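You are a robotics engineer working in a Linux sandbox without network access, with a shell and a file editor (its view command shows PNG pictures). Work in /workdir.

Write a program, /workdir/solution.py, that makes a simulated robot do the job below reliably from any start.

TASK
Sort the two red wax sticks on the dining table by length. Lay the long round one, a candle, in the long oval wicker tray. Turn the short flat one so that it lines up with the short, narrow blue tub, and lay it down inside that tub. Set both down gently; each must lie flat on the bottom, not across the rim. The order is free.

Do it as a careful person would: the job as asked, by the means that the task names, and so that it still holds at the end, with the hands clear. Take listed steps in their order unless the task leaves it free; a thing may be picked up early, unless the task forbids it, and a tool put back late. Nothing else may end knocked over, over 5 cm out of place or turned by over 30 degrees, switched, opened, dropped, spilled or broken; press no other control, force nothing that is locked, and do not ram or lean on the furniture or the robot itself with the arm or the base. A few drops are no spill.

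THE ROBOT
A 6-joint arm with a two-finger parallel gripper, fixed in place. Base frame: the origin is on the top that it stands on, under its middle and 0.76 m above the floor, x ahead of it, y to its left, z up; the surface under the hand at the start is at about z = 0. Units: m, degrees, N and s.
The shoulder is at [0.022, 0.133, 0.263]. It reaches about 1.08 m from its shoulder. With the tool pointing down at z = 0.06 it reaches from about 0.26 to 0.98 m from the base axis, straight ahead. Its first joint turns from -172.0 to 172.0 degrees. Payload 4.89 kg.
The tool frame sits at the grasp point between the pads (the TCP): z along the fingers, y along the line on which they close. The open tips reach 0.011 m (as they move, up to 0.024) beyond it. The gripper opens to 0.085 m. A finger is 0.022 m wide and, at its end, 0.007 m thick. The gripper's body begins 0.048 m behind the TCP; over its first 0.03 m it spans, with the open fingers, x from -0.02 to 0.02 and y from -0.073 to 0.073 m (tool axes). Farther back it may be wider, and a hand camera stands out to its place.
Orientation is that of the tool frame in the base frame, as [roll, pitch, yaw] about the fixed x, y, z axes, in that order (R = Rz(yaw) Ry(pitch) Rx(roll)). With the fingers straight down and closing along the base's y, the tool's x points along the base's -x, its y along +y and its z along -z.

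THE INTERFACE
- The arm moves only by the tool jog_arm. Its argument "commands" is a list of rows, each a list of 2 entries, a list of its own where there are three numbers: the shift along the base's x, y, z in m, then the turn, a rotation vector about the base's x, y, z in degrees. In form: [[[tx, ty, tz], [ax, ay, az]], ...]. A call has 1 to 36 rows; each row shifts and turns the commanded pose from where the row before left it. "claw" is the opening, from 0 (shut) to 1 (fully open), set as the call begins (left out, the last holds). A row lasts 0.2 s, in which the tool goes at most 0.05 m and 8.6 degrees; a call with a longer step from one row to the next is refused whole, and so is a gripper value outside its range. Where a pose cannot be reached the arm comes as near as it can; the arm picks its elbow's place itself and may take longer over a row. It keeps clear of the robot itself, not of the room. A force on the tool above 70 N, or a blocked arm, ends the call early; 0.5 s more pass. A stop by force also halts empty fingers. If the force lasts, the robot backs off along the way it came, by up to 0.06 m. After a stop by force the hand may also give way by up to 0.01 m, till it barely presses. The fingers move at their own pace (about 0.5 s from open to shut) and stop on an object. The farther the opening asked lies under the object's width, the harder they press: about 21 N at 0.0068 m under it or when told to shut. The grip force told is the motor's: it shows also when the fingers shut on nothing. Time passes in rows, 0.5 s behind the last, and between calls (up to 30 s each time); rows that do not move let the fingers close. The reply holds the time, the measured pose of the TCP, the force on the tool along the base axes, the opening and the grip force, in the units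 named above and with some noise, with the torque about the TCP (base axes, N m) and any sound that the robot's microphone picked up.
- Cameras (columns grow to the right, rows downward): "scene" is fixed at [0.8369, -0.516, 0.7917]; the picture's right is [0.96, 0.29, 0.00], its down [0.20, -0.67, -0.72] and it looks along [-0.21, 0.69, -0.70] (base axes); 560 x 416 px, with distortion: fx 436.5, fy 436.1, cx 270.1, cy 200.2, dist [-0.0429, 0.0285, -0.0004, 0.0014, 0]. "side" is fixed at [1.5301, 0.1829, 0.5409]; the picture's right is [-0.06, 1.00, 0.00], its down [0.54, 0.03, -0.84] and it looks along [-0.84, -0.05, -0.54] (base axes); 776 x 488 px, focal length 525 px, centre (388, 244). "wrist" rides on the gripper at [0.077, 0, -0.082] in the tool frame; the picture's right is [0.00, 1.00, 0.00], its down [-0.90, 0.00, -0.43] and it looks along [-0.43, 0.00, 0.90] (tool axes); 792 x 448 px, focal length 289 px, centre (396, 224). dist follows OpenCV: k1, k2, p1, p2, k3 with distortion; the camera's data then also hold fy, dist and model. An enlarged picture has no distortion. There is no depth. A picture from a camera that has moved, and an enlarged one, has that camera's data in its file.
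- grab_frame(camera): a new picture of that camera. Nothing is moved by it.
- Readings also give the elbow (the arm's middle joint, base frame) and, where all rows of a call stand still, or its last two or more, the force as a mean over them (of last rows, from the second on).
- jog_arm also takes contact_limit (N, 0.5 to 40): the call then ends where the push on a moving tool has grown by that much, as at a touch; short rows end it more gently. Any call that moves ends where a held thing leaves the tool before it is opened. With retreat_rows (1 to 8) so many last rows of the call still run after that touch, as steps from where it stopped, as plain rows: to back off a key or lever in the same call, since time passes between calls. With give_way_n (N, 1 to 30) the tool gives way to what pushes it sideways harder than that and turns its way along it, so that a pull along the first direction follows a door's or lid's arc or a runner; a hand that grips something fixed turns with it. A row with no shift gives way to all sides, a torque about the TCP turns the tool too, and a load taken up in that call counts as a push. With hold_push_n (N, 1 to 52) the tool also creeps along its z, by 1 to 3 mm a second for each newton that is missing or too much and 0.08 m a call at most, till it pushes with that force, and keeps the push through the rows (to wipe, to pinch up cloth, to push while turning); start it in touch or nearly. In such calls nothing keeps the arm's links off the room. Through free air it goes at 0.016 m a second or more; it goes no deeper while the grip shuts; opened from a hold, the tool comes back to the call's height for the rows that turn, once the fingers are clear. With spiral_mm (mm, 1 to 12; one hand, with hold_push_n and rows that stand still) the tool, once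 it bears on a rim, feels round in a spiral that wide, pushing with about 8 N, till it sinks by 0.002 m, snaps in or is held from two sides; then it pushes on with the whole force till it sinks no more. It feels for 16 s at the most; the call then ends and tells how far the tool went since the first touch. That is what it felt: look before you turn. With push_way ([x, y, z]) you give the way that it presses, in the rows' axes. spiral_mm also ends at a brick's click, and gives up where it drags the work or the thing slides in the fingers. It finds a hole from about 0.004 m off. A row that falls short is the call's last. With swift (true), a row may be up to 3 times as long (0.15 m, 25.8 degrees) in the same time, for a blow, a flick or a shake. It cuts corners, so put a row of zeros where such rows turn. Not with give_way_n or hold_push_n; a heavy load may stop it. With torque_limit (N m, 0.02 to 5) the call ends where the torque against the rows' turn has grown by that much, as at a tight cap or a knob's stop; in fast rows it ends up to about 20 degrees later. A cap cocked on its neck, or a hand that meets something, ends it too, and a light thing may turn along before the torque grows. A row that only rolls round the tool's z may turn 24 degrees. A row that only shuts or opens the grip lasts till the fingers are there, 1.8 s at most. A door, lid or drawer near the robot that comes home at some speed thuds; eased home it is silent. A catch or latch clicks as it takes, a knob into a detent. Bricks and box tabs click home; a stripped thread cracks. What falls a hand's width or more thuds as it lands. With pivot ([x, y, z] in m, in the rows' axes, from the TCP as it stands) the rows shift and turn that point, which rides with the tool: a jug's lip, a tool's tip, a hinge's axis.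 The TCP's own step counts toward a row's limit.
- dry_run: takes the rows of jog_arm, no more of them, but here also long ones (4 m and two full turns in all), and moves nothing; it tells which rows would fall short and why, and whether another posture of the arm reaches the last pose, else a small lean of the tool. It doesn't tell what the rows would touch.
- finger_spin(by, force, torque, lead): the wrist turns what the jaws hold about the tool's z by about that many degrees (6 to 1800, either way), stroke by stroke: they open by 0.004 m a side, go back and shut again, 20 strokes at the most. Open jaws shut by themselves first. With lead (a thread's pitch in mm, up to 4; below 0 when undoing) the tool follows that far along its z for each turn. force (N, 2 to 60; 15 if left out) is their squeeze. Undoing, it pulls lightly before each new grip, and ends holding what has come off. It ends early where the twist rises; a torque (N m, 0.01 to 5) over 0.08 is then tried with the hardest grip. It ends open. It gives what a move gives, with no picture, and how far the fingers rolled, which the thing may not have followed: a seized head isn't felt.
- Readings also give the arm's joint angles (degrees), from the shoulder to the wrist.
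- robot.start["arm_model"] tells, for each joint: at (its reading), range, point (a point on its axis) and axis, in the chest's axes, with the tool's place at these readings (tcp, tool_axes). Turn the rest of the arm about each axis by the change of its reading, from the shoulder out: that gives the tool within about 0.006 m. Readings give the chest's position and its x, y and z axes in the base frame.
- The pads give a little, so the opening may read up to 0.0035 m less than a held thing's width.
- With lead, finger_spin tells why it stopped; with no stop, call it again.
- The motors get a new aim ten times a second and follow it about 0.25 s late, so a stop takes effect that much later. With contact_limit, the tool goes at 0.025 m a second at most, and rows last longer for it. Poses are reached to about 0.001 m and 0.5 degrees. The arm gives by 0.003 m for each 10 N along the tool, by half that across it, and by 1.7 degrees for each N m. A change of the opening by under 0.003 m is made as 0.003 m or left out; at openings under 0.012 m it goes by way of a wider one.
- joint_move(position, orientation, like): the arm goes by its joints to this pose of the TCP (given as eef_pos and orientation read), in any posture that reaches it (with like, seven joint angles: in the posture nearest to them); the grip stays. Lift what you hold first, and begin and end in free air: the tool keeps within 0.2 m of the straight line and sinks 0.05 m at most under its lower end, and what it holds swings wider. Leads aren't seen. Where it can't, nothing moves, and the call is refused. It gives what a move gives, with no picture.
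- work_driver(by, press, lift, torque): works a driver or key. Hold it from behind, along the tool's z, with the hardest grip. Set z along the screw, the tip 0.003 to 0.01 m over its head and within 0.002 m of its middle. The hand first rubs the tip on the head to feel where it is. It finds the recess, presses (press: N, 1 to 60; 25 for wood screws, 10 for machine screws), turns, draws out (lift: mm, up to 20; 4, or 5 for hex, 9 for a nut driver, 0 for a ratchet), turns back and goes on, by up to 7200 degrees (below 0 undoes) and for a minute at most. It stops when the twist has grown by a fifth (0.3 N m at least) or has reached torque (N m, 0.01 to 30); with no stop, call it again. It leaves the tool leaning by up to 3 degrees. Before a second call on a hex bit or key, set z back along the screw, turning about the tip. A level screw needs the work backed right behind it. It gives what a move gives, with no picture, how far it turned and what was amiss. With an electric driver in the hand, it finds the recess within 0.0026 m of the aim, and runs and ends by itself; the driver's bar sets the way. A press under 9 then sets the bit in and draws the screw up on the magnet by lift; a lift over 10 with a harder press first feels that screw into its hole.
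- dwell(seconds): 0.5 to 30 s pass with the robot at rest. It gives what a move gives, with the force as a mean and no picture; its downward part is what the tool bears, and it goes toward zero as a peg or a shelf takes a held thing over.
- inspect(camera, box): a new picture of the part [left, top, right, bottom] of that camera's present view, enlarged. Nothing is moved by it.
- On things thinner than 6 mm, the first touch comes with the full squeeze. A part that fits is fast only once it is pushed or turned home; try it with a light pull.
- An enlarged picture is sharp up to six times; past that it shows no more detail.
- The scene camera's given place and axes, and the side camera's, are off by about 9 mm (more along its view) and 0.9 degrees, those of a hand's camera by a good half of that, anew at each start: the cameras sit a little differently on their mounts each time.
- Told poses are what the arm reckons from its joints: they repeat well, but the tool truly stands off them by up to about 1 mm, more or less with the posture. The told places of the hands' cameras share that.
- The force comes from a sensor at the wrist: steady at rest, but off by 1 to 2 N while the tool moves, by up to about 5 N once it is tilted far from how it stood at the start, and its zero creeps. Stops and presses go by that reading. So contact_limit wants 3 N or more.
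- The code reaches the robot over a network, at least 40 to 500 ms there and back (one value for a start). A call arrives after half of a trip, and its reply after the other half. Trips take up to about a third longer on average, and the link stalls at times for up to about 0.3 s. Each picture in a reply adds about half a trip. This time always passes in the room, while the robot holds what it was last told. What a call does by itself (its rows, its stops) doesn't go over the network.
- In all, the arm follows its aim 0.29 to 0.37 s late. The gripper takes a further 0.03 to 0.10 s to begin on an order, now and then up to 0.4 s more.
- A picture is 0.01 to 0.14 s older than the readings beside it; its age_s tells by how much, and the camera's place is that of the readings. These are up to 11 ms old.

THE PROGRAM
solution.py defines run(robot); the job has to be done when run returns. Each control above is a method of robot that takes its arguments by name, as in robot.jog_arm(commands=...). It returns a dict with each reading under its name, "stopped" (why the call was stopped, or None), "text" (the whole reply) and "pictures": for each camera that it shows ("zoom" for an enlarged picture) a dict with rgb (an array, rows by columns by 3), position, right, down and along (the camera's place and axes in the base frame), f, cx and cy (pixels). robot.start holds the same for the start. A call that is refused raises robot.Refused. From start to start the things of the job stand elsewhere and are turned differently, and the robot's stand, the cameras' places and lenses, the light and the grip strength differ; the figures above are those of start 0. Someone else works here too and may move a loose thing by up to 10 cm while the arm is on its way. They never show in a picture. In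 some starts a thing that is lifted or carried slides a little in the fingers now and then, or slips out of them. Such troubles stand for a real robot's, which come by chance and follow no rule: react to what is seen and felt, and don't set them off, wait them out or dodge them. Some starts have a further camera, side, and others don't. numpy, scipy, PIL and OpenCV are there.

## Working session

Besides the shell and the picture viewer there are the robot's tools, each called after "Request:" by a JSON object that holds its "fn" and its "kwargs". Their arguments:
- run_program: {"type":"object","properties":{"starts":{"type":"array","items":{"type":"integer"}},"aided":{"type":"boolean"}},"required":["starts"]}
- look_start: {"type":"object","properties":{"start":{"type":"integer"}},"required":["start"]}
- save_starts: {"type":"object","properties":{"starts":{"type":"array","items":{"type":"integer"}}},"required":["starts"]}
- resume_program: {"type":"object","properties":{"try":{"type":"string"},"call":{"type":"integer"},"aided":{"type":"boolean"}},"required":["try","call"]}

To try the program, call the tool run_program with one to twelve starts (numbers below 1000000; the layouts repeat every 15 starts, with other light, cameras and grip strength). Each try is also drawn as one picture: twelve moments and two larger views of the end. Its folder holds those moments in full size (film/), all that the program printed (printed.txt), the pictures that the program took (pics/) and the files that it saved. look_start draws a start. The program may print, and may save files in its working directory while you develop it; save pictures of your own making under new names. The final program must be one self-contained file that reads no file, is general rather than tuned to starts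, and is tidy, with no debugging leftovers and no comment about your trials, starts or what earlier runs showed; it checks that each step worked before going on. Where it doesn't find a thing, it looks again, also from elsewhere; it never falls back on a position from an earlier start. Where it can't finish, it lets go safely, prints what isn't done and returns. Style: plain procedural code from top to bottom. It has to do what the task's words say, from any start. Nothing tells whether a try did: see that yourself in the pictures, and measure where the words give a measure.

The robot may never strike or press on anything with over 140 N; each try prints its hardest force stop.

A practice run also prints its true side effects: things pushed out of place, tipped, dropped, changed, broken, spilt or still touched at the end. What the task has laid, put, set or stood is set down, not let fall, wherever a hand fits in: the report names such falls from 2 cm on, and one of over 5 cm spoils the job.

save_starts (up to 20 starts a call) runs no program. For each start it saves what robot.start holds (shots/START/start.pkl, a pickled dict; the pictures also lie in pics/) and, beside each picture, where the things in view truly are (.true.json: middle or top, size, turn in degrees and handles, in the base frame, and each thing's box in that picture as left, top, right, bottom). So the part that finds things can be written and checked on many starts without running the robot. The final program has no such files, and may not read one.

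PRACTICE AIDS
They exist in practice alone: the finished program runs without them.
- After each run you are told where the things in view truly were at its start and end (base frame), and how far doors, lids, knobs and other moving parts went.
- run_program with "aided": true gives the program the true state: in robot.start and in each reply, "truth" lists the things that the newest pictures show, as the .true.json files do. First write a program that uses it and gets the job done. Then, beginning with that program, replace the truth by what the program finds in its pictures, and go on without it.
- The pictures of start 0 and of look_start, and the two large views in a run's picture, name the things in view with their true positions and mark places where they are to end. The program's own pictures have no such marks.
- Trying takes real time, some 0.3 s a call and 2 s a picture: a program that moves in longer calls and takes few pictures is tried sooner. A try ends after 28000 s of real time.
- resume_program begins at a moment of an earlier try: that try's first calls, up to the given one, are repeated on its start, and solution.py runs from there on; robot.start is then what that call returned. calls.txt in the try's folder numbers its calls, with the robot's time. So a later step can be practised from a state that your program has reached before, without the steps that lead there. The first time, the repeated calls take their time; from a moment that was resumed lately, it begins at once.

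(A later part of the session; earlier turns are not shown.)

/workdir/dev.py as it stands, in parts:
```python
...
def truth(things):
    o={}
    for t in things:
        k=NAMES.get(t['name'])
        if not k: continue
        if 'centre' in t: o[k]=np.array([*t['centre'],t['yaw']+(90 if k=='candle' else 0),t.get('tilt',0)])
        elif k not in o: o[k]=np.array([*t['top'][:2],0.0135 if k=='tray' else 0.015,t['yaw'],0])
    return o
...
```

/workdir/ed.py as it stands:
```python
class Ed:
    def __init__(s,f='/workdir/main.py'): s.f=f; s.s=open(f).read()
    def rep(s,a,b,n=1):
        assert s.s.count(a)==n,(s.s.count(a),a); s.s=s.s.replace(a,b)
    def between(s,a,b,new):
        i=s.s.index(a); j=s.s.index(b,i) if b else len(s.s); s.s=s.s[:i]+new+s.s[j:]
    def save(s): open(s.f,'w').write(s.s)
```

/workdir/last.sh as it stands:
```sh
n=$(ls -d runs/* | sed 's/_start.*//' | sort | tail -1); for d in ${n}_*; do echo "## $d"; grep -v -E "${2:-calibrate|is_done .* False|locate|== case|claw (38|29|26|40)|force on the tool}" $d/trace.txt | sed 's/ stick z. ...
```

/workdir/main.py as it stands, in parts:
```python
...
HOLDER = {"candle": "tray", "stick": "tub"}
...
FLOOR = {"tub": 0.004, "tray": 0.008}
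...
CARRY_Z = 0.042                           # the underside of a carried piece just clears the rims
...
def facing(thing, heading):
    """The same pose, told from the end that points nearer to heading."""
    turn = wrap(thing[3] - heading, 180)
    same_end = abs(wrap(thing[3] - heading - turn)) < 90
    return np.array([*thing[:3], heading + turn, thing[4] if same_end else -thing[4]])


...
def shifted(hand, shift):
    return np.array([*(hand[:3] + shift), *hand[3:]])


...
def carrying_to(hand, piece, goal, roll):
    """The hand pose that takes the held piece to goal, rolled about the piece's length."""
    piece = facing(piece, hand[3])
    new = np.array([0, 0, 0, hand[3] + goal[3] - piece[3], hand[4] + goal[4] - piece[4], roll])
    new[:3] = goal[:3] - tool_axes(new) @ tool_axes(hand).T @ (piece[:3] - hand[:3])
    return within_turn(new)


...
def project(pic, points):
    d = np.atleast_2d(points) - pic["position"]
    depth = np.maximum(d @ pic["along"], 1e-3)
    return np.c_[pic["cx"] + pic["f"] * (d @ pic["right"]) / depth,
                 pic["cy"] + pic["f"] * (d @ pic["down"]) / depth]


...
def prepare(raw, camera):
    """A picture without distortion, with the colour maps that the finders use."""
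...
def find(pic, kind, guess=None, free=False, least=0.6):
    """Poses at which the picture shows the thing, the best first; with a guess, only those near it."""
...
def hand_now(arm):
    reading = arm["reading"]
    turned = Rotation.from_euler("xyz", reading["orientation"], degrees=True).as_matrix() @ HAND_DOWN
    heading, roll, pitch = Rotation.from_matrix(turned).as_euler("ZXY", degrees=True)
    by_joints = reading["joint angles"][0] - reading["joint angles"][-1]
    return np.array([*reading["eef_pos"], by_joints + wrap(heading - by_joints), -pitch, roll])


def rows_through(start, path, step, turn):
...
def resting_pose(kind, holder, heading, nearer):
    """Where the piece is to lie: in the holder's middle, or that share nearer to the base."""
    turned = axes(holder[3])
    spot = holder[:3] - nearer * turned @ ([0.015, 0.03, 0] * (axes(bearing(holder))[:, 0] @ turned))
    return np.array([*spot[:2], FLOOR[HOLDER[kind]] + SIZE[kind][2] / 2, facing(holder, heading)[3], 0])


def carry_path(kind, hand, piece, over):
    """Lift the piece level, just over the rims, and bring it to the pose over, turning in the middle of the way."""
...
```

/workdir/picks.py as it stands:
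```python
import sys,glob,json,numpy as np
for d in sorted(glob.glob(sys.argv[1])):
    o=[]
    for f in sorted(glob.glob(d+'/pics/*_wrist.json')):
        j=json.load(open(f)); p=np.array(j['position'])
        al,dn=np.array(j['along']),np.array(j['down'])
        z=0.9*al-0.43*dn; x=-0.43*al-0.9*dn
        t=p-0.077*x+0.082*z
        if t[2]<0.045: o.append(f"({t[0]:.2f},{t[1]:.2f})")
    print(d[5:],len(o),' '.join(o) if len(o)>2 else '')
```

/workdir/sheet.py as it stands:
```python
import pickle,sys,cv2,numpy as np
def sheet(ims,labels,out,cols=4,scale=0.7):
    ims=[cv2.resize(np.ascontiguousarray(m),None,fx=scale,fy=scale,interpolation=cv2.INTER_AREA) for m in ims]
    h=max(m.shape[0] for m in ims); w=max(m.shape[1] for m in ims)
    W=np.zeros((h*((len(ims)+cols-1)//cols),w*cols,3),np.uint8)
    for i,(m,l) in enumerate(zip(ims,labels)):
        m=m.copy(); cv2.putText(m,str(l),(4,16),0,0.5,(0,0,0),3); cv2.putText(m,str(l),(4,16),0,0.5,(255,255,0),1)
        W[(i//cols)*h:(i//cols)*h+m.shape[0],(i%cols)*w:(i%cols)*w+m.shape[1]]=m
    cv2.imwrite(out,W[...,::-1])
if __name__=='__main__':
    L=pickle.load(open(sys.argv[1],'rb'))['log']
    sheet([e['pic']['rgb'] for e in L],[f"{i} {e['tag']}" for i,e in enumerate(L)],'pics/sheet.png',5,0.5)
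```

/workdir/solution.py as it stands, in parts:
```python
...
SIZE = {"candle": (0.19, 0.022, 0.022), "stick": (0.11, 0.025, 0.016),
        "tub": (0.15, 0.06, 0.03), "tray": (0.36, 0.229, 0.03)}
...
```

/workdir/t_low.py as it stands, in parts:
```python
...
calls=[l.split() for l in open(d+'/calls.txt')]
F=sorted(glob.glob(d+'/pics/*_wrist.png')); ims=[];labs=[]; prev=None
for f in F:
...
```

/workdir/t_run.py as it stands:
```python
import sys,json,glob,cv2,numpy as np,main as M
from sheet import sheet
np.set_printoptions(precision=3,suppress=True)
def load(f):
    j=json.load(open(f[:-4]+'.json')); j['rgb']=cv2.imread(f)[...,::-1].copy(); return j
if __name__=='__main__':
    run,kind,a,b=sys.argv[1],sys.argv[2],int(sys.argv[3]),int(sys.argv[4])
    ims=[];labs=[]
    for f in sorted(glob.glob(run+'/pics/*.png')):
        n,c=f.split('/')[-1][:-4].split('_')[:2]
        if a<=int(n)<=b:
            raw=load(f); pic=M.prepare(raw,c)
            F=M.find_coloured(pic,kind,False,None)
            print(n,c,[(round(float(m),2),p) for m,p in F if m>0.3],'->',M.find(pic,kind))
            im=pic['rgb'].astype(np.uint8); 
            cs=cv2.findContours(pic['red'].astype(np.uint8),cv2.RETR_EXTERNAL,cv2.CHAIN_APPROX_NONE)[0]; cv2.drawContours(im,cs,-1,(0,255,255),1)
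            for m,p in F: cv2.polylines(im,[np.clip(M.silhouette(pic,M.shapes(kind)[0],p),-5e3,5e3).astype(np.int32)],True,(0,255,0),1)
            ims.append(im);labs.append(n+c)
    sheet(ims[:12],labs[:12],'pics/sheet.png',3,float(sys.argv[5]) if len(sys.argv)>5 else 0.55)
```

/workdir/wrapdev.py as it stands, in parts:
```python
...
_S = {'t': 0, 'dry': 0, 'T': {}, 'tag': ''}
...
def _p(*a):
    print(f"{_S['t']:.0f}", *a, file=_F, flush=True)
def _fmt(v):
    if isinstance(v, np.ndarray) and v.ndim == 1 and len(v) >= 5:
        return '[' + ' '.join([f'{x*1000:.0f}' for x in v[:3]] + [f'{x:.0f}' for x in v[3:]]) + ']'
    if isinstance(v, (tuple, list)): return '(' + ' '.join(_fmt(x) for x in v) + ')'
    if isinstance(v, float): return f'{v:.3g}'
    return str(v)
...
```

Request:
{"fn": "run_program", "kwargs": {"starts": [500001,500002,500003,500004,500005,500006,500007,500008,500009,500010,500011,500012]}}

```text
start 500001: the program ran to its end; ended at 131 s after 98 calls; force stops 0; side effects: none; picture: runs/036_start500001/film.png
truly, at the start (base frame, m): candle middle [0.315, 0.045, 0.011], turned 125.0 degrees; wicker tray top [1.055, 0.046, 0.008], turned 81.0 degrees; bottle wax stick middle [0.626, 0.391, 0.008], turned 71.0 degrees; laundry tablet tub top [0.722, -0.1, 0.004], turned -10.0 degrees; slice of bread middle [0.55, 0.201, 0.007]; slice of bread middle [0.4, 0.201, 0.007]; croissant middle [0.25, 0.2, 0.027], turned -160.0 degrees; wine glass middle [0.75, 0.48, 0.068], turned 180.0 degrees
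truly, at the end (base frame, m): candle middle [1.029, 0.046, 0.019], turned -9.0 degrees; wicker tray top [1.055, 0.046, 0.008], turned 81.0 degrees; bottle wax stick middle [0.721, -0.1, 0.012], turned -10.0 degrees; laundry tablet tub top [0.722, -0.1, 0.004], turned -10.0 degrees; laundry tablet tub middle [0.722, -0.1, 0.015], turned -10.0 degrees; wicker tray middle [1.055, 0.046, 0.014], turned 81.0 degrees; slice of bread middle [0.55, 0.201, 0.007]
The candle lies in the tray.
The stick lies in the tub.

start 500002: the program ran to its end; ended at 140 s after 116 calls; force stops 0; side effects: none; picture: runs/036_start500002/film.png
truly, at the start (base frame, m): candle middle [0.519, -0.056, 0.011], turned -106.0 degrees; wicker tray top [0.972, -0.05, 0.008], turned 178.0 degrees; bottle wax stick middle [0.466, 0.35, 0.008], turned -167.0 degrees; laundry tablet tub top [0.687, -0.099, 0.004], turned -83.0 degrees; slice of bread middle [0.5, 0.151, 0.007]; slice of bread middle [0.35, 0.151, 0.007]; wine glass middle [0.7, 0.43, 0.068], turned 180.0 degrees; croissant middle [0.2, 0.15, 0.027], turned -160.0 degrees; laundry tablet tub middle [0.687, -0.099, 0.015], turned -83.0 degrees; soup spoon middle [0.64, 0.621, 0.005], turned 180.0 degrees
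truly, at the end (base frame, m): candle middle [0.958, -0.05, 0.019], turned -94.0 degrees; wicker tray top [0.972, -0.05, 0.008], turned 178.0 degrees; bottle wax stick middle [0.687, -0.099, 0.012], turned 97.0 degrees; laundry tablet tub top [0.687, -0.099, 0.004], turned -83.0 degrees; laundry tablet tub middle [0.687, -0.099, 0.015], turned -83.0 degrees; wicker tray middle [0.972, -0.05, 0.014], turned 178.0 degrees; slice of bread middle [0.5, 0.151, 0.007]
The candle lies in the tray.
The stick lies in the tub.

start 500003: the program ran to its end; ended at 194 s after 120 calls; force stops 0; side effects: none; picture: runs/036_start500003/film.png
truly, at the start (base frame, m): candle middle [0.399, -0.115, 0.011], turned -150.0 degrees; wicker tray top [1.038, 0.068, 0.008], turned -4.0 degrees; bottle wax stick middle [0.564, 0.319, 0.008], turned 108.0 degrees; laundry tablet tub top [0.796, -0.081, 0.004], turned -99.0 degrees; slice of bread middle [0.55, 0.151, 0.007]; laundry tablet tub middle [0.796, -0.081, 0.015], turned -99.0 degrees; slice of bread middle [0.4, 0.151, 0.007]
truly, at the end (base frame, m): candle middle [1.036, 0.065, 0.019], turned -96.0 degrees; wicker tray top [1.038, 0.068, 0.008], turned -4.0 degrees; bottle wax stick middle [0.795, -0.08, 0.012], turned 81.0 degrees; laundry tablet tub top [0.796, -0.081, 0.004], turned -99.0 degrees; laundry tablet tub middle [0.796, -0.081, 0.015], turned -99.0 degrees; wicker tray middle [1.038, 0.068, 0.014], turned -4.0 degrees; slice of bread middle [0.55, 0.151, 0.007]
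The candle lies in the tray.
The stick lies in the tub.

start 500004: the program ran to its end; ended at 114 s after 87 calls; force stops 0; side effects: none; picture: runs/036_start500004/film.png
truly, at the start (base frame, m): candle middle [0.323, -0.12, 0.011], turned -96.0 degrees; wicker tray top [0.9, 0.05, 0.008], turned -90.0 degrees; bottle wax stick middle [0.639, 0.277, 0.008], turned 1.0 degrees; laundry tablet tub top [0.694, -0.131, 0.004], turned -22.0 degrees
truly, at the end (base frame, m): candle middle [0.905, 0.055, 0.019], turned -179.0 degrees; wicker tray top [0.9, 0.05, 0.008], turned -90.0 degrees; bottle wax stick middle [0.693, -0.131, 0.012], turned -22.0 degrees; laundry tablet tub top [0.695, -0.131, 0.004], turned -22.0 degrees; laundry tablet tub middle [0.695, -0.131, 0.015], turned -22.0 degrees; wicker tray middle [0.9, 0.05, 0.014], turned -90.0 degrees; slice of bread middle [0.55, 0.151, 0.007]
The candle lies in the tray.
The stick lies in the tub.

start 500005: the program ran to its end; ended at 171 s after 109 calls; force stops 0; side effects: none; picture: runs/036_start500005/film.png
truly, at the start (base frame, m): candle middle [0.492, -0.047, 0.011], turned -128.0 degrees; wicker tray top [0.897, -0.043, 0.008], turned -81.0 degrees; bottle wax stick middle [0.65, 0.219, 0.008], turned -62.0 degrees; laundry tablet tub top [0.65, -0.069, 0.004], turned -92.0 degrees; laundry tablet tub middle [0.65, -0.069, 0.015], turned -92.0 degrees; wicker tray middle [0.897, -0.043, 0.014], turned -81.0 degrees; slice of bread middle [0.5, 0.151, 0.007]
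truly, at the end (base frame, m): candle middle [0.899, -0.041, 0.019], turned -170.0 degrees; wicker tray top [0.897, -0.043, 0.008], turned -81.0 degrees; bottle wax stick middle [0.651, -0.069, 0.012], turned -92.0 degrees; laundry tablet tub top [0.651, -0.069, 0.004], turned -92.0 degrees; laundry tablet tub middle [0.651, -0.069, 0.015], turned -92.0 degrees; wicker tray middle [0.897, -0.043, 0.014], turned -81.0 degrees; slice of bread middle [0.5, 0.151, 0.007]
The candle lies in the tray.
The stick lies in the tub.

start 500006: the program ran to its end; ended at 131 s after 118 calls; force stops 0; side effects: none; picture: runs/036_start500006/film.png
truly, at the start (base frame, m): candle middle [0.47, -0.008, 0.011], turned -90.0 degrees; wicker tray top [0.969, -0.05, 0.008], turned 85.0 degrees; bottle wax stick middle [0.608, 0.327, 0.008], turned -78.0 degrees; laundry tablet tub top [0.628, -0.126, 0.004], turned 174.0 degrees; laundry tablet tub middle [0.628, -0.126, 0.015], turned 174.0 degrees; slice of bread middle [0.35, 0.151, 0.007]; slice of bread middle [0.5, 0.151, 0.007]; croissant middle [0.2, 0.15, 0.027], turned -160.0 degrees
truly, at the end (base frame, m): candle middle [0.968, -0.046, 0.019], turned 176.0 degrees; wicker tray top [0.969, -0.05, 0.008], turned 85.0 degrees; bottle wax stick middle [0.627, -0.128, 0.012], turned -6.0 degrees; laundry tablet tub top [0.628, -0.127, 0.004], turned 174.0 degrees; laundry tablet tub middle [0.628, -0.127, 0.015], turned 174.0 degrees; wicker tray middle [0.969, -0.05, 0.014], turned 85.0 degrees; slice of bread middle [0.5, 0.151, 0.007]
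The candle lies in the tray.
The stick lies in the tub.

start 500007: the program ran to its end; ended at 152 s after 107 calls; force stops 0; side effects: none; picture: runs/036_start500007/film.png
truly, at the start (base frame, m): candle middle [0.338, -0.088, 0.011], turned -87.0 degrees; wicker tray top [0.885, 0.042, 0.008], turned 88.0 degrees; bottle wax stick middle [0.595, 0.363, 0.008], turned -14.0 degrees; laundry tablet tub top [0.643, 0.154, 0.004], turned 107.0 degrees; slice of bread middle [0.5, 0.201, 0.007]; slice of bread middle [0.35, 0.201, 0.007]; laundry tablet tub middle [0.643, 0.154, 0.015], turned 107.0 degrees; wine glass middle [0.7, 0.48, 0.068], turned 180.0 degrees; croissant middle [0.2, 0.2, 0.027], turned -160.0 degrees
truly, at the end (base frame, m): candle middle [0.882, 0.044, 0.019], turned 179.0 degrees; wicker tray top [0.885, 0.042, 0.008], turned 88.0 degrees; bottle wax stick middle [0.642, 0.154, 0.012], turned -73.0 degrees; laundry tablet tub top [0.643, 0.154, 0.004], turned 107.0 degrees; laundry tablet tub middle [0.643, 0.154, 0.015], turned 107.0 degrees; slice of bread middle [0.5, 0.201, 0.007]; wicker tray middle [0.885, 0.042, 0.014], turned 88.0 degrees; slice of bread middle [0.35, 0.201, 0.007]; wine glass middle [0.7, 0.48, 0.068], turned 180.0 degrees
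The candle lies in the tray.
The stick lies in the tub.

start 500008: the program ran to its end; ended at 235 s after 158 calls; force stops 0; side effects: none; picture: runs/036_start500008/film.png
truly, at the start (base frame, m): candle middle [0.324, -0.098, 0.011], turned 14.0 degrees; wicker tray top [0.942, 0.003, 0.008], turned 16.0 degrees; bottle wax stick middle [0.495, 0.31, 0.008], turned 92.0 degrees; laundry tablet tub top [0.666, -0.091, 0.004], turned 120.0 degrees; laundry tablet tub middle [0.666, -0.091, 0.015], turned 120.0 degrees; slice of bread middle [0.5, 0.151, 0.007]
truly, at the end (base frame, m): candle middle [0.944, 0.003, 0.019], turned 104.0 degrees; wicker tray top [0.942, 0.003, 0.008], turned 16.0 degrees; bottle wax stick middle [0.679, -0.088, 0.012], turned 124.0 degrees; laundry tablet tub top [0.68, -0.088, 0.004], turned 125.0 degrees; laundry tablet tub middle [0.68, -0.088, 0.015], turned 125.0 degrees; wicker tray middle [0.942, 0.003, 0.014], turned 16.0 degrees; slice of bread middle [0.5, 0.151, 0.007]
The candle lies in the tray.
The stick lies in the tub.

start 500009: the program ran to its end; ended at 136 s after 86 calls; force stops 0; side effects: none; picture: runs/036_start500009/film.png
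truly, at the start (base frame, m): candle middle [0.464, -0.093, 0.011], turned -83.0 degrees; wicker tray top [0.998, -0.091, 0.008], turned -176.0 degrees; bottle wax stick middle [0.576, 0.351, 0.008], turned -22.0 degrees; laundry tablet tub top [0.724, -0.078, 0.004], turned 11.0 degrees
truly, at the end (base frame, m): candle middle [0.998, -0.088, 0.019], turned -86.0 degrees; wicker tray top [0.998, -0.091, 0.008], turned -176.0 degrees; bottle wax stick middle [0.722, -0.079, 0.012], turned 11.0 degrees; laundry tablet tub top [0.724, -0.078, 0.004], turned 11.0 degrees; laundry tablet tub middle [0.724, -0.078, 0.015], turned 11.0 degrees; wicker tray middle [0.998, -0.091, 0.014], turned -176.0 degrees; slice of bread middle [0.55, 0.151, 0.007]
The candle lies in the tray.
The stick lies in the tub.

start 500010: the program ran to its end; ended at 139 s after 107 calls; force stops 0; side effects: none; picture: runs/036_start500010/film.png
truly, at the start (base frame, m): candle middle [0.492, 0.03, 0.011], turned -167.0 degrees; wicker tray top [0.995, 0.051, 0.008], turned -153.0 degrees; bottle wax stick middle [0.459, 0.369, 0.008], turned -9.0 degrees; laundry tablet tub top [0.686, -0.023, 0.004], turned 164.0 degrees; wine glass middle [0.7, 0.48, 0.068], turned 180.0 degrees; slice of bread middle [0.5, 0.201, 0.007]; slice of bread middle [0.35, 0.201, 0.007]; soup spoon middle [0.64, 0.671, 0.005], turned 180.0 degrees; croissant middle [0.2, 0.2, 0.027], turned -160.0 degrees
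truly, at the end (base frame, m): candle middle [0.994, 0.049, 0.019], turned 117.0 degrees; wicker tray top [0.995, 0.051, 0.008], turned -153.0 degrees; bottle wax stick middle [0.686, -0.024, 0.012], turned -16.0 degrees; laundry tablet tub top [0.686, -0.024, 0.004], turned 164.0 degrees; laundry tablet tub middle [0.686, -0.024, 0.015], turned 164.0 degrees; wicker tray middle [0.995, 0.051, 0.014], turned -153.0 degrees; slice of bread middle [0.5, 0.201, 0.007]
The candle lies in the tray.
The stick lies in the tub.

start 500011: the program ran to its end; ended at 122 s after 118 calls; force stops 0; side effects: none; picture: runs/036_start500011/film.png
truly, at the start (base frame, m): candle middle [0.455, -0.06, 0.011], turned -74.0 degrees; wicker tray top [0.92, -0.002, 0.008], turned -84.0 degrees; bottle wax stick middle [0.465, 0.328, 0.008], turned -78.0 degrees; laundry tablet tub top [0.652, 0.03, 0.004], turned -15.0 degrees; laundry tablet tub middle [0.652, 0.03, 0.015], turned -15.0 degrees; slice of bread middle [0.5, 0.151, 0.007]; slice of bread middle [0.35, 0.151, 0.007]; wine glass middle [0.7, 0.43, 0.068], turned 180.0 degrees; wicker tray middle [0.92, -0.002, 0.014], turned -84.0 degrees
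truly, at the end (base frame, m): candle middle [0.919, -0.002, 0.019], turned -172.0 degrees; wicker tray top [0.92, -0.002, 0.008], turned -84.0 degrees; bottle wax stick middle [0.651, 0.03, 0.012], turned -16.0 degrees; laundry tablet tub top [0.652, 0.03, 0.004], turned -15.0 degrees; laundry tablet tub middle [0.652, 0.03, 0.015], turned -15.0 degrees; slice of bread middle [0.5, 0.151, 0.007]; wicker tray middle [0.92, -0.002, 0.014], turned -84.0 degrees; slice of bread middle [0.35, 0.151, 0.007]
The candle lies in the tray.
The stick lies in the tub.

start 500012: the program ran to its end; ended at 128 s after 109 calls; force stops 0; side effects: none; picture: runs/036_start500012/film.png
truly, at the start (base frame, m): candle middle [0.362, -0.034, 0.011], turned 59.0 degrees; wicker tray top [0.9, 0.05, 0.008], turned -90.0 degrees; bottle wax stick middle [0.611, 0.398, 0.008], turned -156.0 degrees; laundry tablet tub top [0.708, 0.027, 0.004], turned -133.0 degrees; slice of bread middle [0.55, 0.151, 0.007]; laundry tablet tub middle [0.708, 0.027, 0.015], turned -133.0 degrees; slice of bread middle [0.4, 0.151, 0.007]; croissant middle [0.25, 0.15, 0.027], turned -160.0 degrees; wicker tray middle [0.9, 0.05, 0.014], turned -90.0 degrees
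truly, at the end (base frame, m): candle middle [0.899, 0.05, 0.019], turned 1.0 degrees; wicker tray top [0.9, 0.05, 0.008], turned -90.0 degrees; bottle wax stick middle [0.707, 0.027, 0.012], turned -133.0 degrees; laundry tablet tub top [0.708, 0.027, 0.004], turned -133.0 degrees; laundry tablet tub middle [0.708, 0.027, 0.015], turned -133.0 degrees; wicker tray middle [0.9, 0.05, 0.014], turned -90.0 degrees; slice of bread middle [0.55, 0.151, 0.007]; slice of bread middle [0.4, 0.151, 0.007]; wine glass middle [0.75, 0.43, 0.068], turned 180.0 degrees; water carafe middle [1.103, 0.27, 0.095], turned 180.0 degrees
The candle lies in the tray.
The stick lies in the tub.
```

```bash
cd /workdir && python3 picks.py 'runs/036*'
```

```text
036_start500001 2 
036_start500002 3 (0.52,-0.06) (0.47,0.35) (0.47,0.35)
036_start500003 3 (0.40,-0.11) (0.56,0.32) (0.72,0.05)
036_start500004 2 
036_start500005 2 
036_start500006 2 
036_start500007 3 (0.34,-0.09) (0.60,0.36) (0.54,0.37)
036_start500008 4 (0.33,-0.10) (0.50,0.31) (0.50,0.31) (0.50,0.31)
036_start500009 2 
036_start500010 3 (0.49,0.03) (0.39,0.02) (0.46,0.37)
036_start500011 2 
036_start500012 2 
```

View /workdir/runs/036_start500008/film.png

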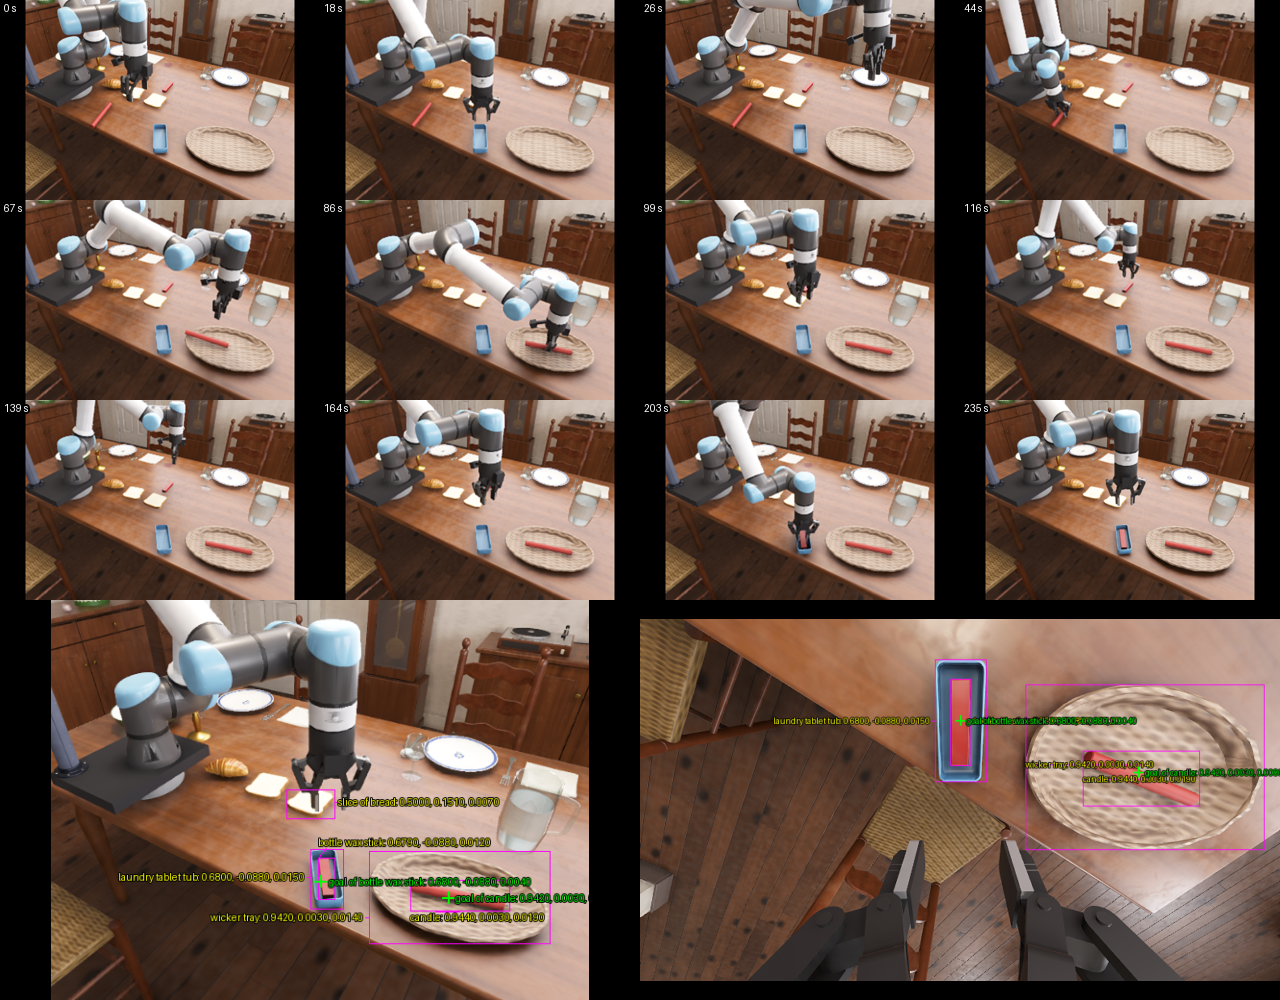

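```bash
cd /workdir && md5sum solution.py main.py runs/036_start500008/solution.py && cat > /tmp/tub.py <<'EOF'
import sys; sys.path.insert(0,'/workdir')
from t_run import *
d='runs/036_start500008'; last=None
for f in sorted(glob.glob(d+'/pics/*_wrist.png')):
    raw=load(f); pic=M.prepare(raw,'wrist'); p=np.array(raw['position'])
    al,dn=np.array(raw['along']),np.array(raw['down']); z=0.9*al-0.43*dn; x=-0.43*al-0.9*dn; t=p-0.077*x+0.082*z
    T=M.find(pic,'tub'); C=M.find(pic,'candle')
    if int(f[-13:-10])<75: print(f[-13:-10],'tcp',t.round(2),'tub',[(q[:2].round(3).tolist(),round(q[3]%180)) for q in T[:1]],'candle',[(q[:2].round(3).tolist(),round(q[3]%180)) for q in C[:1]])
EOF
python3 /tmp/tub.py
```

```text
c08a025cf99240c6430f9f07445acd66  solution.py
c08a025cf99240c6430f9f07445acd66  main.py
c08a025cf99240c6430f9f07445acd66  runs/036_start500008/solution.py
000 tcp [ 0.62 -0.17  0.29] tub [([0.671, -0.091], 120)] candle []
004 tcp [ 0.7  -0.1   0.26] tub [([0.67, -0.092], 120)] candle []
008 tcp [ 0.67 -0.06  0.18] tub [([0.666, -0.086], 120)] candle []
012 tcp [ 0.69 -0.12  0.18] tub [([0.669, -0.095], 120)] candle []
020 tcp [0.89 0.   0.37] tub [] candle []
021 tcp [0.89 0.   0.37] tub [] candle []
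026 tcp [ 0.35 -0.1   0.25] tub [([0.666, -0.095], 120)] candle [([0.328, -0.102], 103)]
029 tcp [ 0.35 -0.12  0.2 ] tub [([0.665, -0.096], 120)] candle [([0.328, -0.102], 103)]
034 tcp [ 0.33 -0.11  0.1 ] tub [] candle [([0.327, -0.103], 104)]
037 tcp [ 0.33 -0.1   0.03] tub [] candle [([0.327, -0.103], 104)]
049 tcp [0.88 0.   0.37] tub [] candle [([0.855, -0.007], 12)]
050 tcp [0.88 0.   0.37] tub [] candle [([0.855, -0.007], 12)]
053 tcp [ 0.91 -0.    0.25] tub [] candle [([0.854, -0.007], 12)]
057 tcp [ 0.88 -0.01  0.2 ] tub [] candle [([0.851, -0.007], 12)]
061 tcp [ 0.86 -0.    0.11] tub [] candle [([0.851, -0.004], 11)]
065 tcp [ 0.85 -0.    0.05] tub [] candle [([0.848, -0.003], 11)]
069 tcp [0.94 0.   0.07] tub [] candle [([0.943, 0.009], 14)]
```

```bash
cd /workdir && sed -n '26,38p' runs/036_start500008/calls.txt | tr '\n' '|'; cat main.py wrapdev.py > solution.py && cat >> solution.py <<'EOF'

_bring = bring_in
class _Done(Exception): pass
def bring_in(arm, kind, piece, holder, release):
    heading, roll, nearer = release
    hand = hand_now(arm); piece = facing(piece, hand[3])
    place = carrying_to(hand, piece, resting_pose(kind, holder, heading, nearer), roll)
    path = carry_path(kind, hand, piece, shifted(place, [0, 0, CARRY_Z - FLOOR[HOLDER[kind]]]))
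    rows = rows_through(hand, path, 0.025, 6.5)
    for i in range(0, len(rows), 3):
        q = arm["reading"] = arm["robot"].jog_arm(commands=rows[i:i + 3])
        _p('row', i + 3, q['eef_pos'], round(q['grip_width'] * 1000, 1), 'candle', _fmt(_S['T']['candle']), 'tub', _fmt(_S['T']['tub']))
        if q['stopped']: break
    raise _Done
_run2 = run
def run(robot):
    try: _run2(robot)
    except _Done: pass
EOF
```

```text
26 35.1 s dry_run|27 35.5 s dry_run|28 39.1 s jog_arm|29 39.5 s grab_frame|30 41.1 s jog_arm|31 44.0 s jog_arm|32 44.4 s grab_frame|33 46.7 s jog_arm|34 53.2 s jog_arm|35 55.6 s jog_arm|36 56.0 s dry_run|37 56.4 s dry_run|38 56.8 s dry_run|
```

Request:
{"fn": "run_program", "kwargs": {"starts": [500008], "aided": true}}

```text
start 500008: the program ran to its end; ended at 94 s after 65 calls; force stops 0; side effects: none; picture: runs/037_start500008/film.png
truly, at the start (base frame, m): candle middle [0.324, -0.098, 0.011], turned 14.0 degrees; wicker tray top [0.942, 0.003, 0.008], turned 16.0 degrees; bottle wax stick middle [0.495, 0.31, 0.008], turned 92.0 degrees; laundry tablet tub top [0.666, -0.091, 0.004], turned 120.0 degrees; laundry tablet tub middle [0.666, -0.091, 0.015], turned 120.0 degrees; slice of bread middle [0.5, 0.151, 0.007]
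truly, at the end (base frame, m): candle middle [0.844, -0.003, 0.032], turned -71.0 degrees; wicker tray top [0.958, 0.0, 0.008], turned 17.0 degrees; bottle wax stick middle [0.495, 0.31, 0.008], turned 92.0 degrees; laundry tablet tub top [0.678, -0.09, 0.004], turned 117.0 degrees; wicker tray middle [0.958, 0.0, 0.014], turned 17.0 degrees; laundry tablet tub middle [0.678, -0.09, 0.015], turned 117.0 degrees; water carafe middle [1.053, 0.27, 0.095], turned 180.0 degrees; slice of bread middle [0.5, 0.151, 0.007]
```

```bash
cd /workdir && cp main.py solution.py && sh last.sh 150 'calibrate|is_done|locate'
```

```text
## runs/037_start500008
34 plan_move candle ([324 -98 11 103 -0] (-76.6 0 -8 0 0) (17.7 0 1)) dry 2 true [324 -98 11 104 0]
46 pick_up candle None true [370 -34 11 90 11]
65 plan_move candle ([370 -35 11 90 -0] (89.9 0 0 0 0) (18.3 0 0)) dry 2 true [370 -34 11 90 11]
81     claw 0.0 -> 21.6 20.2 z 0.0259
81 pick_up candle [370 -34 11 90 -0] true [370 -34 11 90 11]
82 row 3 [0.4097, -0.0311, 0.0375] 21.6 candle [409 -31 11 90 11] tub [666 -91 15 120 0]
84 row 6 [0.4617, -0.0276, 0.0681] 19.7 candle [461 -28 41 90 11] tub [666 -91 15 120 0]
86 row 9 [0.5258, -0.0235, 0.0671] 19.7 candle [526 -23 40 90 11] tub [666 -91 15 120 0]
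87 row 12 [0.5907, -0.0196, 0.0679] 19.7 candle [590 -20 41 90 11] tub [666 -91 15 120 0]
89 row 15 [0.659, -0.0151, 0.0678] 19.7 candle [659 -15 41 72 11] tub [672 -92 15 118 0]
90 row 18 [0.7281, -0.0105, 0.0673] 19.7 candle [728 -11 40 53 11] tub [673 -92 15 118 0]
92 row 21 [0.7995, -0.0071, 0.076] 6.7 candle [797 -9 41 29 44] tub [678 -90 15 117 0]
94     stop stopped in row 3: the held thing left the too [0.8668, -0.0017, 0.0673] [-0.3, -0.1, 0.0]
94 row 24 [0.8668, -0.0017, 0.0673] 0.0 candle [844 -3 32 19 61] tub [678 -90 15 117 0]
```

```bash
cd /workdir && md5sum solution.py && cat > t_slide.py <<'EOF'
from t_run import *
from multiprocessing import Pool
def one(d):
    o=[]; low=None; seen=True
    for f in sorted(glob.glob(d+'/pics/*_wrist.png')):
        j=json.load(open(f[:-4]+'.json')); p=np.array(j['position'])
        al,dn=np.array(j['along']),np.array(j['down']); z=0.9*al-0.43*dn; x=-0.43*al-0.9*dn; t=p-0.077*x+0.082*z
        if t[2]<0.052: low=t; seen=False
        elif t[2]<0.092 and not seen:
            seen=True; pic=M.prepare(load(f),'wrist'); kind='stick' if M.find(pic,'tub',np.array([*t[:2],0.015,np.degrees(np.arctan2(-x[1],-x[0])),0])) else 'candle'
            g=np.array([*(t+z*(0.015 if kind=='candle' else 0.0195)),np.degrees(np.arctan2(-x[1],-x[0])),0])
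            s=M.find(pic,kind,g,True)
            if s: o.append((d[5:],kind,round((s[0][2]-M.SIZE[kind][2]/2)*1000),round(float(s[0][4]),1)))
        elif t[2]>0.2: seen=True
    return o
if __name__=='__main__':
    with Pool(2) as P: R=[x for o in P.map(one,[d for pat in sys.argv[1:] for d in sorted(glob.glob(pat))]) for x in o]
    for k in ('candle','stick'):
        v=np.array([r[2:] for r in R if r[1]==k]); m=np.median(v[:,0])
        print(k,len(v),'underside mm: median',m,'min',v[:,0].min(),'| tilt sd',v[:,1].std().round(1),'max',abs(v[:,1]).max(),[r for r in R if r[1]==k and (r[2]<m-5 or abs(r[3])>4)])
EOF
OMP_NUM_THREADS=1 python3 t_slide.py 'runs/028*' 'runs/033*' 'runs/034*' 'runs/036*'
```

```text
c08a025cf99240c6430f9f07445acd66  solution.py
candle 48 underside mm: median 40.0 min 25.0 | tilt sd 1.9 max 7.4 [('028_start105', 'candle', 39, 6.7), ('028_start106', 'candle', 25, 0.7), ('028_start108', 'candle', 34, -0.6), ('028_start111', 'candle', 30, -0.8), ('033_start121', 'candle', 26, 0.8), ('033_start127', 'candle', 50, 6.9), ('034_start135', 'candle', 38, 7.4), ('034_start138', 'candle', 28, -0.2), ('036_start500004', 'candle', 28, -0.9), ('036_start500006', 'candle', 32, -0.9)]
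stick 47 underside mm: median 41.0 min 19.0 | tilt sd 0.6 max 1.9 [('028_start106', 'stick', 19, -0.6), ('028_start112', 'stick', 35, -0.1), ('033_start121', 'stick', 28, 0.3), ('034_start131', 'stick', 34, -0.0), ('034_start134', 'stick', 33, -0.3), ('034_start138', 'stick', 34, -0.9), ('036_start500004', 'stick', 28, 0.4), ('036_start500006', 'stick', 33, -1.5), ('036_start500008', 'stick', 35, -0.3)]
```

```bash
cd /workdir && python3 - <<'EOF'
import glob,pickle,numpy as np
from dev import truth
R={'candle':[],'stick':[]}
for d in sorted(glob.glob('runs/0[123]*')):
    try: L=pickle.load(open(d+'/log.pkl','rb'))['log']
    except Exception: continue
    prev=''
    for e in L:
        if e['tag'].startswith('bring_in') and not prev.startswith('bring_in'):
            k='candle' if 'candle' in e['tag'] else 'stick'; T=truth(e['truth'])
            j=e['pic']; p=np.array(j['position']); al,dn=np.array(j['along']),np.array(j['down']); z=0.9*al-0.43*dn; x=-0.43*al-0.9*dn; t=p-0.077*x+0.082*z
            if k in T: R[k].append((d[5:],round((T[k][2]-(0.011 if k=='candle' else 0.008))*1000),T[k][4]))
        prev=e['tag']
for k,v in R.items():
    u=np.array([r[1] for r in v]); print(k,len(v),'sorted underside',np.sort(u).tolist())
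print('stick tilts',sorted(round(min(r[2],180-r[2])) for r in R['stick'])[-10:])
EOF
```

```text
candle 33 sorted underside [37, 37, 38, 39, 40, 40, 41, 41, 41, 41, 41, 41, 41, 41, 41, 42, 42, 42, 42, 42, 42, 42, 42, 42, 42, 42, 42, 42, 43, 43, 43, 44, 45]
stick 33 sorted underside [35, 37, 37, 38, 38, 39, 39, 39, 40, 40, 40, 41, 41, 42, 42, 42, 42, 42, 42, 42, 42, 42, 42, 42, 42, 42, 42, 42, 42, 42, 42, 44, 53]
stick tilts [1, 1, 1, 1, 2, 2, 3, 3, 6, 12]
```

```bash
cd /workdir && cp main.py main_v3.py && python3 - <<'EOF'
from ed import Ed
e=Ed()
e.rep('CARRY_Z = 0.042                           # the underside of a carried piece just clears the rims',
      'CARRY_Z = 0.047                           # a carried piece clears the rims even if it sags in the fingers')
e.save()
EOF
grep -n CARRY_Z main.py | head -2; awk 'length>120' main.py; cat main.py wrapdev.py > solution.py
```

```text
32:CARRY_Z = 0.047                           # a carried piece clears the rims even if it sags in the fingers
503:    height = max(piece[2] + 0.012, CARRY_Z + SIZE[kind][2] / 2)
```

Request:
{"fn": "run_program", "kwargs": {"starts": [500008], "aided": true}}

```text
start 500008: the program ran to its end; ended at 213 s after 142 calls; force stops 0; side effects: none; picture: runs/038_start500008/film.png
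truly, at the start (base frame, m): candle middle [0.324, -0.098, 0.011], turned 14.0 degrees; wicker tray top [0.942, 0.003, 0.008], turned 16.0 degrees; bottle wax stick middle [0.495, 0.31, 0.008], turned 92.0 degrees; laundry tablet tub top [0.666, -0.091, 0.004], turned 120.0 degrees; laundry tablet tub middle [0.666, -0.091, 0.015], turned 120.0 degrees; slice of bread middle [0.5, 0.151, 0.007]
truly, at the end (base frame, m): candle middle [0.925, 0.006, 0.019], turned 105.0 degrees; wicker tray top [0.942, 0.003, 0.008], turned 16.0 degrees; bottle wax stick middle [0.666, -0.091, 0.012], turned 120.0 degrees; laundry tablet tub top [0.666, -0.091, 0.004], turned 120.0 degrees; laundry tablet tub middle [0.666, -0.091, 0.015], turned 120.0 degrees; wicker tray middle [0.942, 0.003, 0.014], turned 16.0 degrees; slice of bread middle [0.5, 0.151, 0.007]
The candle lies in the tray.
The stick lies in the tub.
```

```bash
cd /workdir && cp main.py solution.py && md5sum solution.py && sh last.sh 150 'calibrate|is_done .* False|locate|claw (38|29|26|40)|plan_move|force on the tool'
```

```text
0c0f91d80aaf9dbe6e7efacc2d68fcf8  solution.py
## runs/038_start500008
48 pick_up candle None true [247 -42 11 -77 122]
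82     claw 0.0 -> 21.6 20.7 z 0.0309
82 pick_up candle [248 -43 11 -77 -0] true [247 -42 11 -77 122]
84     stop stopped in row 5: the held thing left the too [0.3309, -0.1014, 0.0735] [-1.1, -0.4, -0.4]
84 bring_in candle False true [322 -22 11 -70 173]
114     claw 0.0 -> 21.6 20.7 z 0.0271
114 pick_up candle [347 -13 11 -70 0] true [346 -13 11 110 57]
126 bring_in candle True true [925 6 21 194 57]
134 is_done candle True true [925 6 19 195 56]
162     claw 0.0 -> 24.7 21.0 z 0.0276
162 pick_up stick [496 309 8 -88 -0] true [496 310 8 92 0]
173 bring_in stick True true [665 -91 12 120 0] tub [666 -91 15 120 0]
185 let_go_in_tub stick None true [666 -91 12 120 0] tub [666 -91 15 120 0]
196 is_done stick True true [666 -91 12 120 0]
201 is_done candle True true [925 6 19 195 56]
210 is_done stick True true [666 -91 12 120 0]
```

```bash
cd /workdir && md5sum solution.py main.py && diff main_v3.py solution.py
```

```text
0c0f91d80aaf9dbe6e7efacc2d68fcf8  solution.py
0c0f91d80aaf9dbe6e7efacc2d68fcf8  main.py
32c32
< CARRY_Z = 0.042                           # the underside of a carried piece just clears the rims
---
> CARRY_Z = 0.047                           # a carried piece clears the rims even if it sags in the fingers
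```

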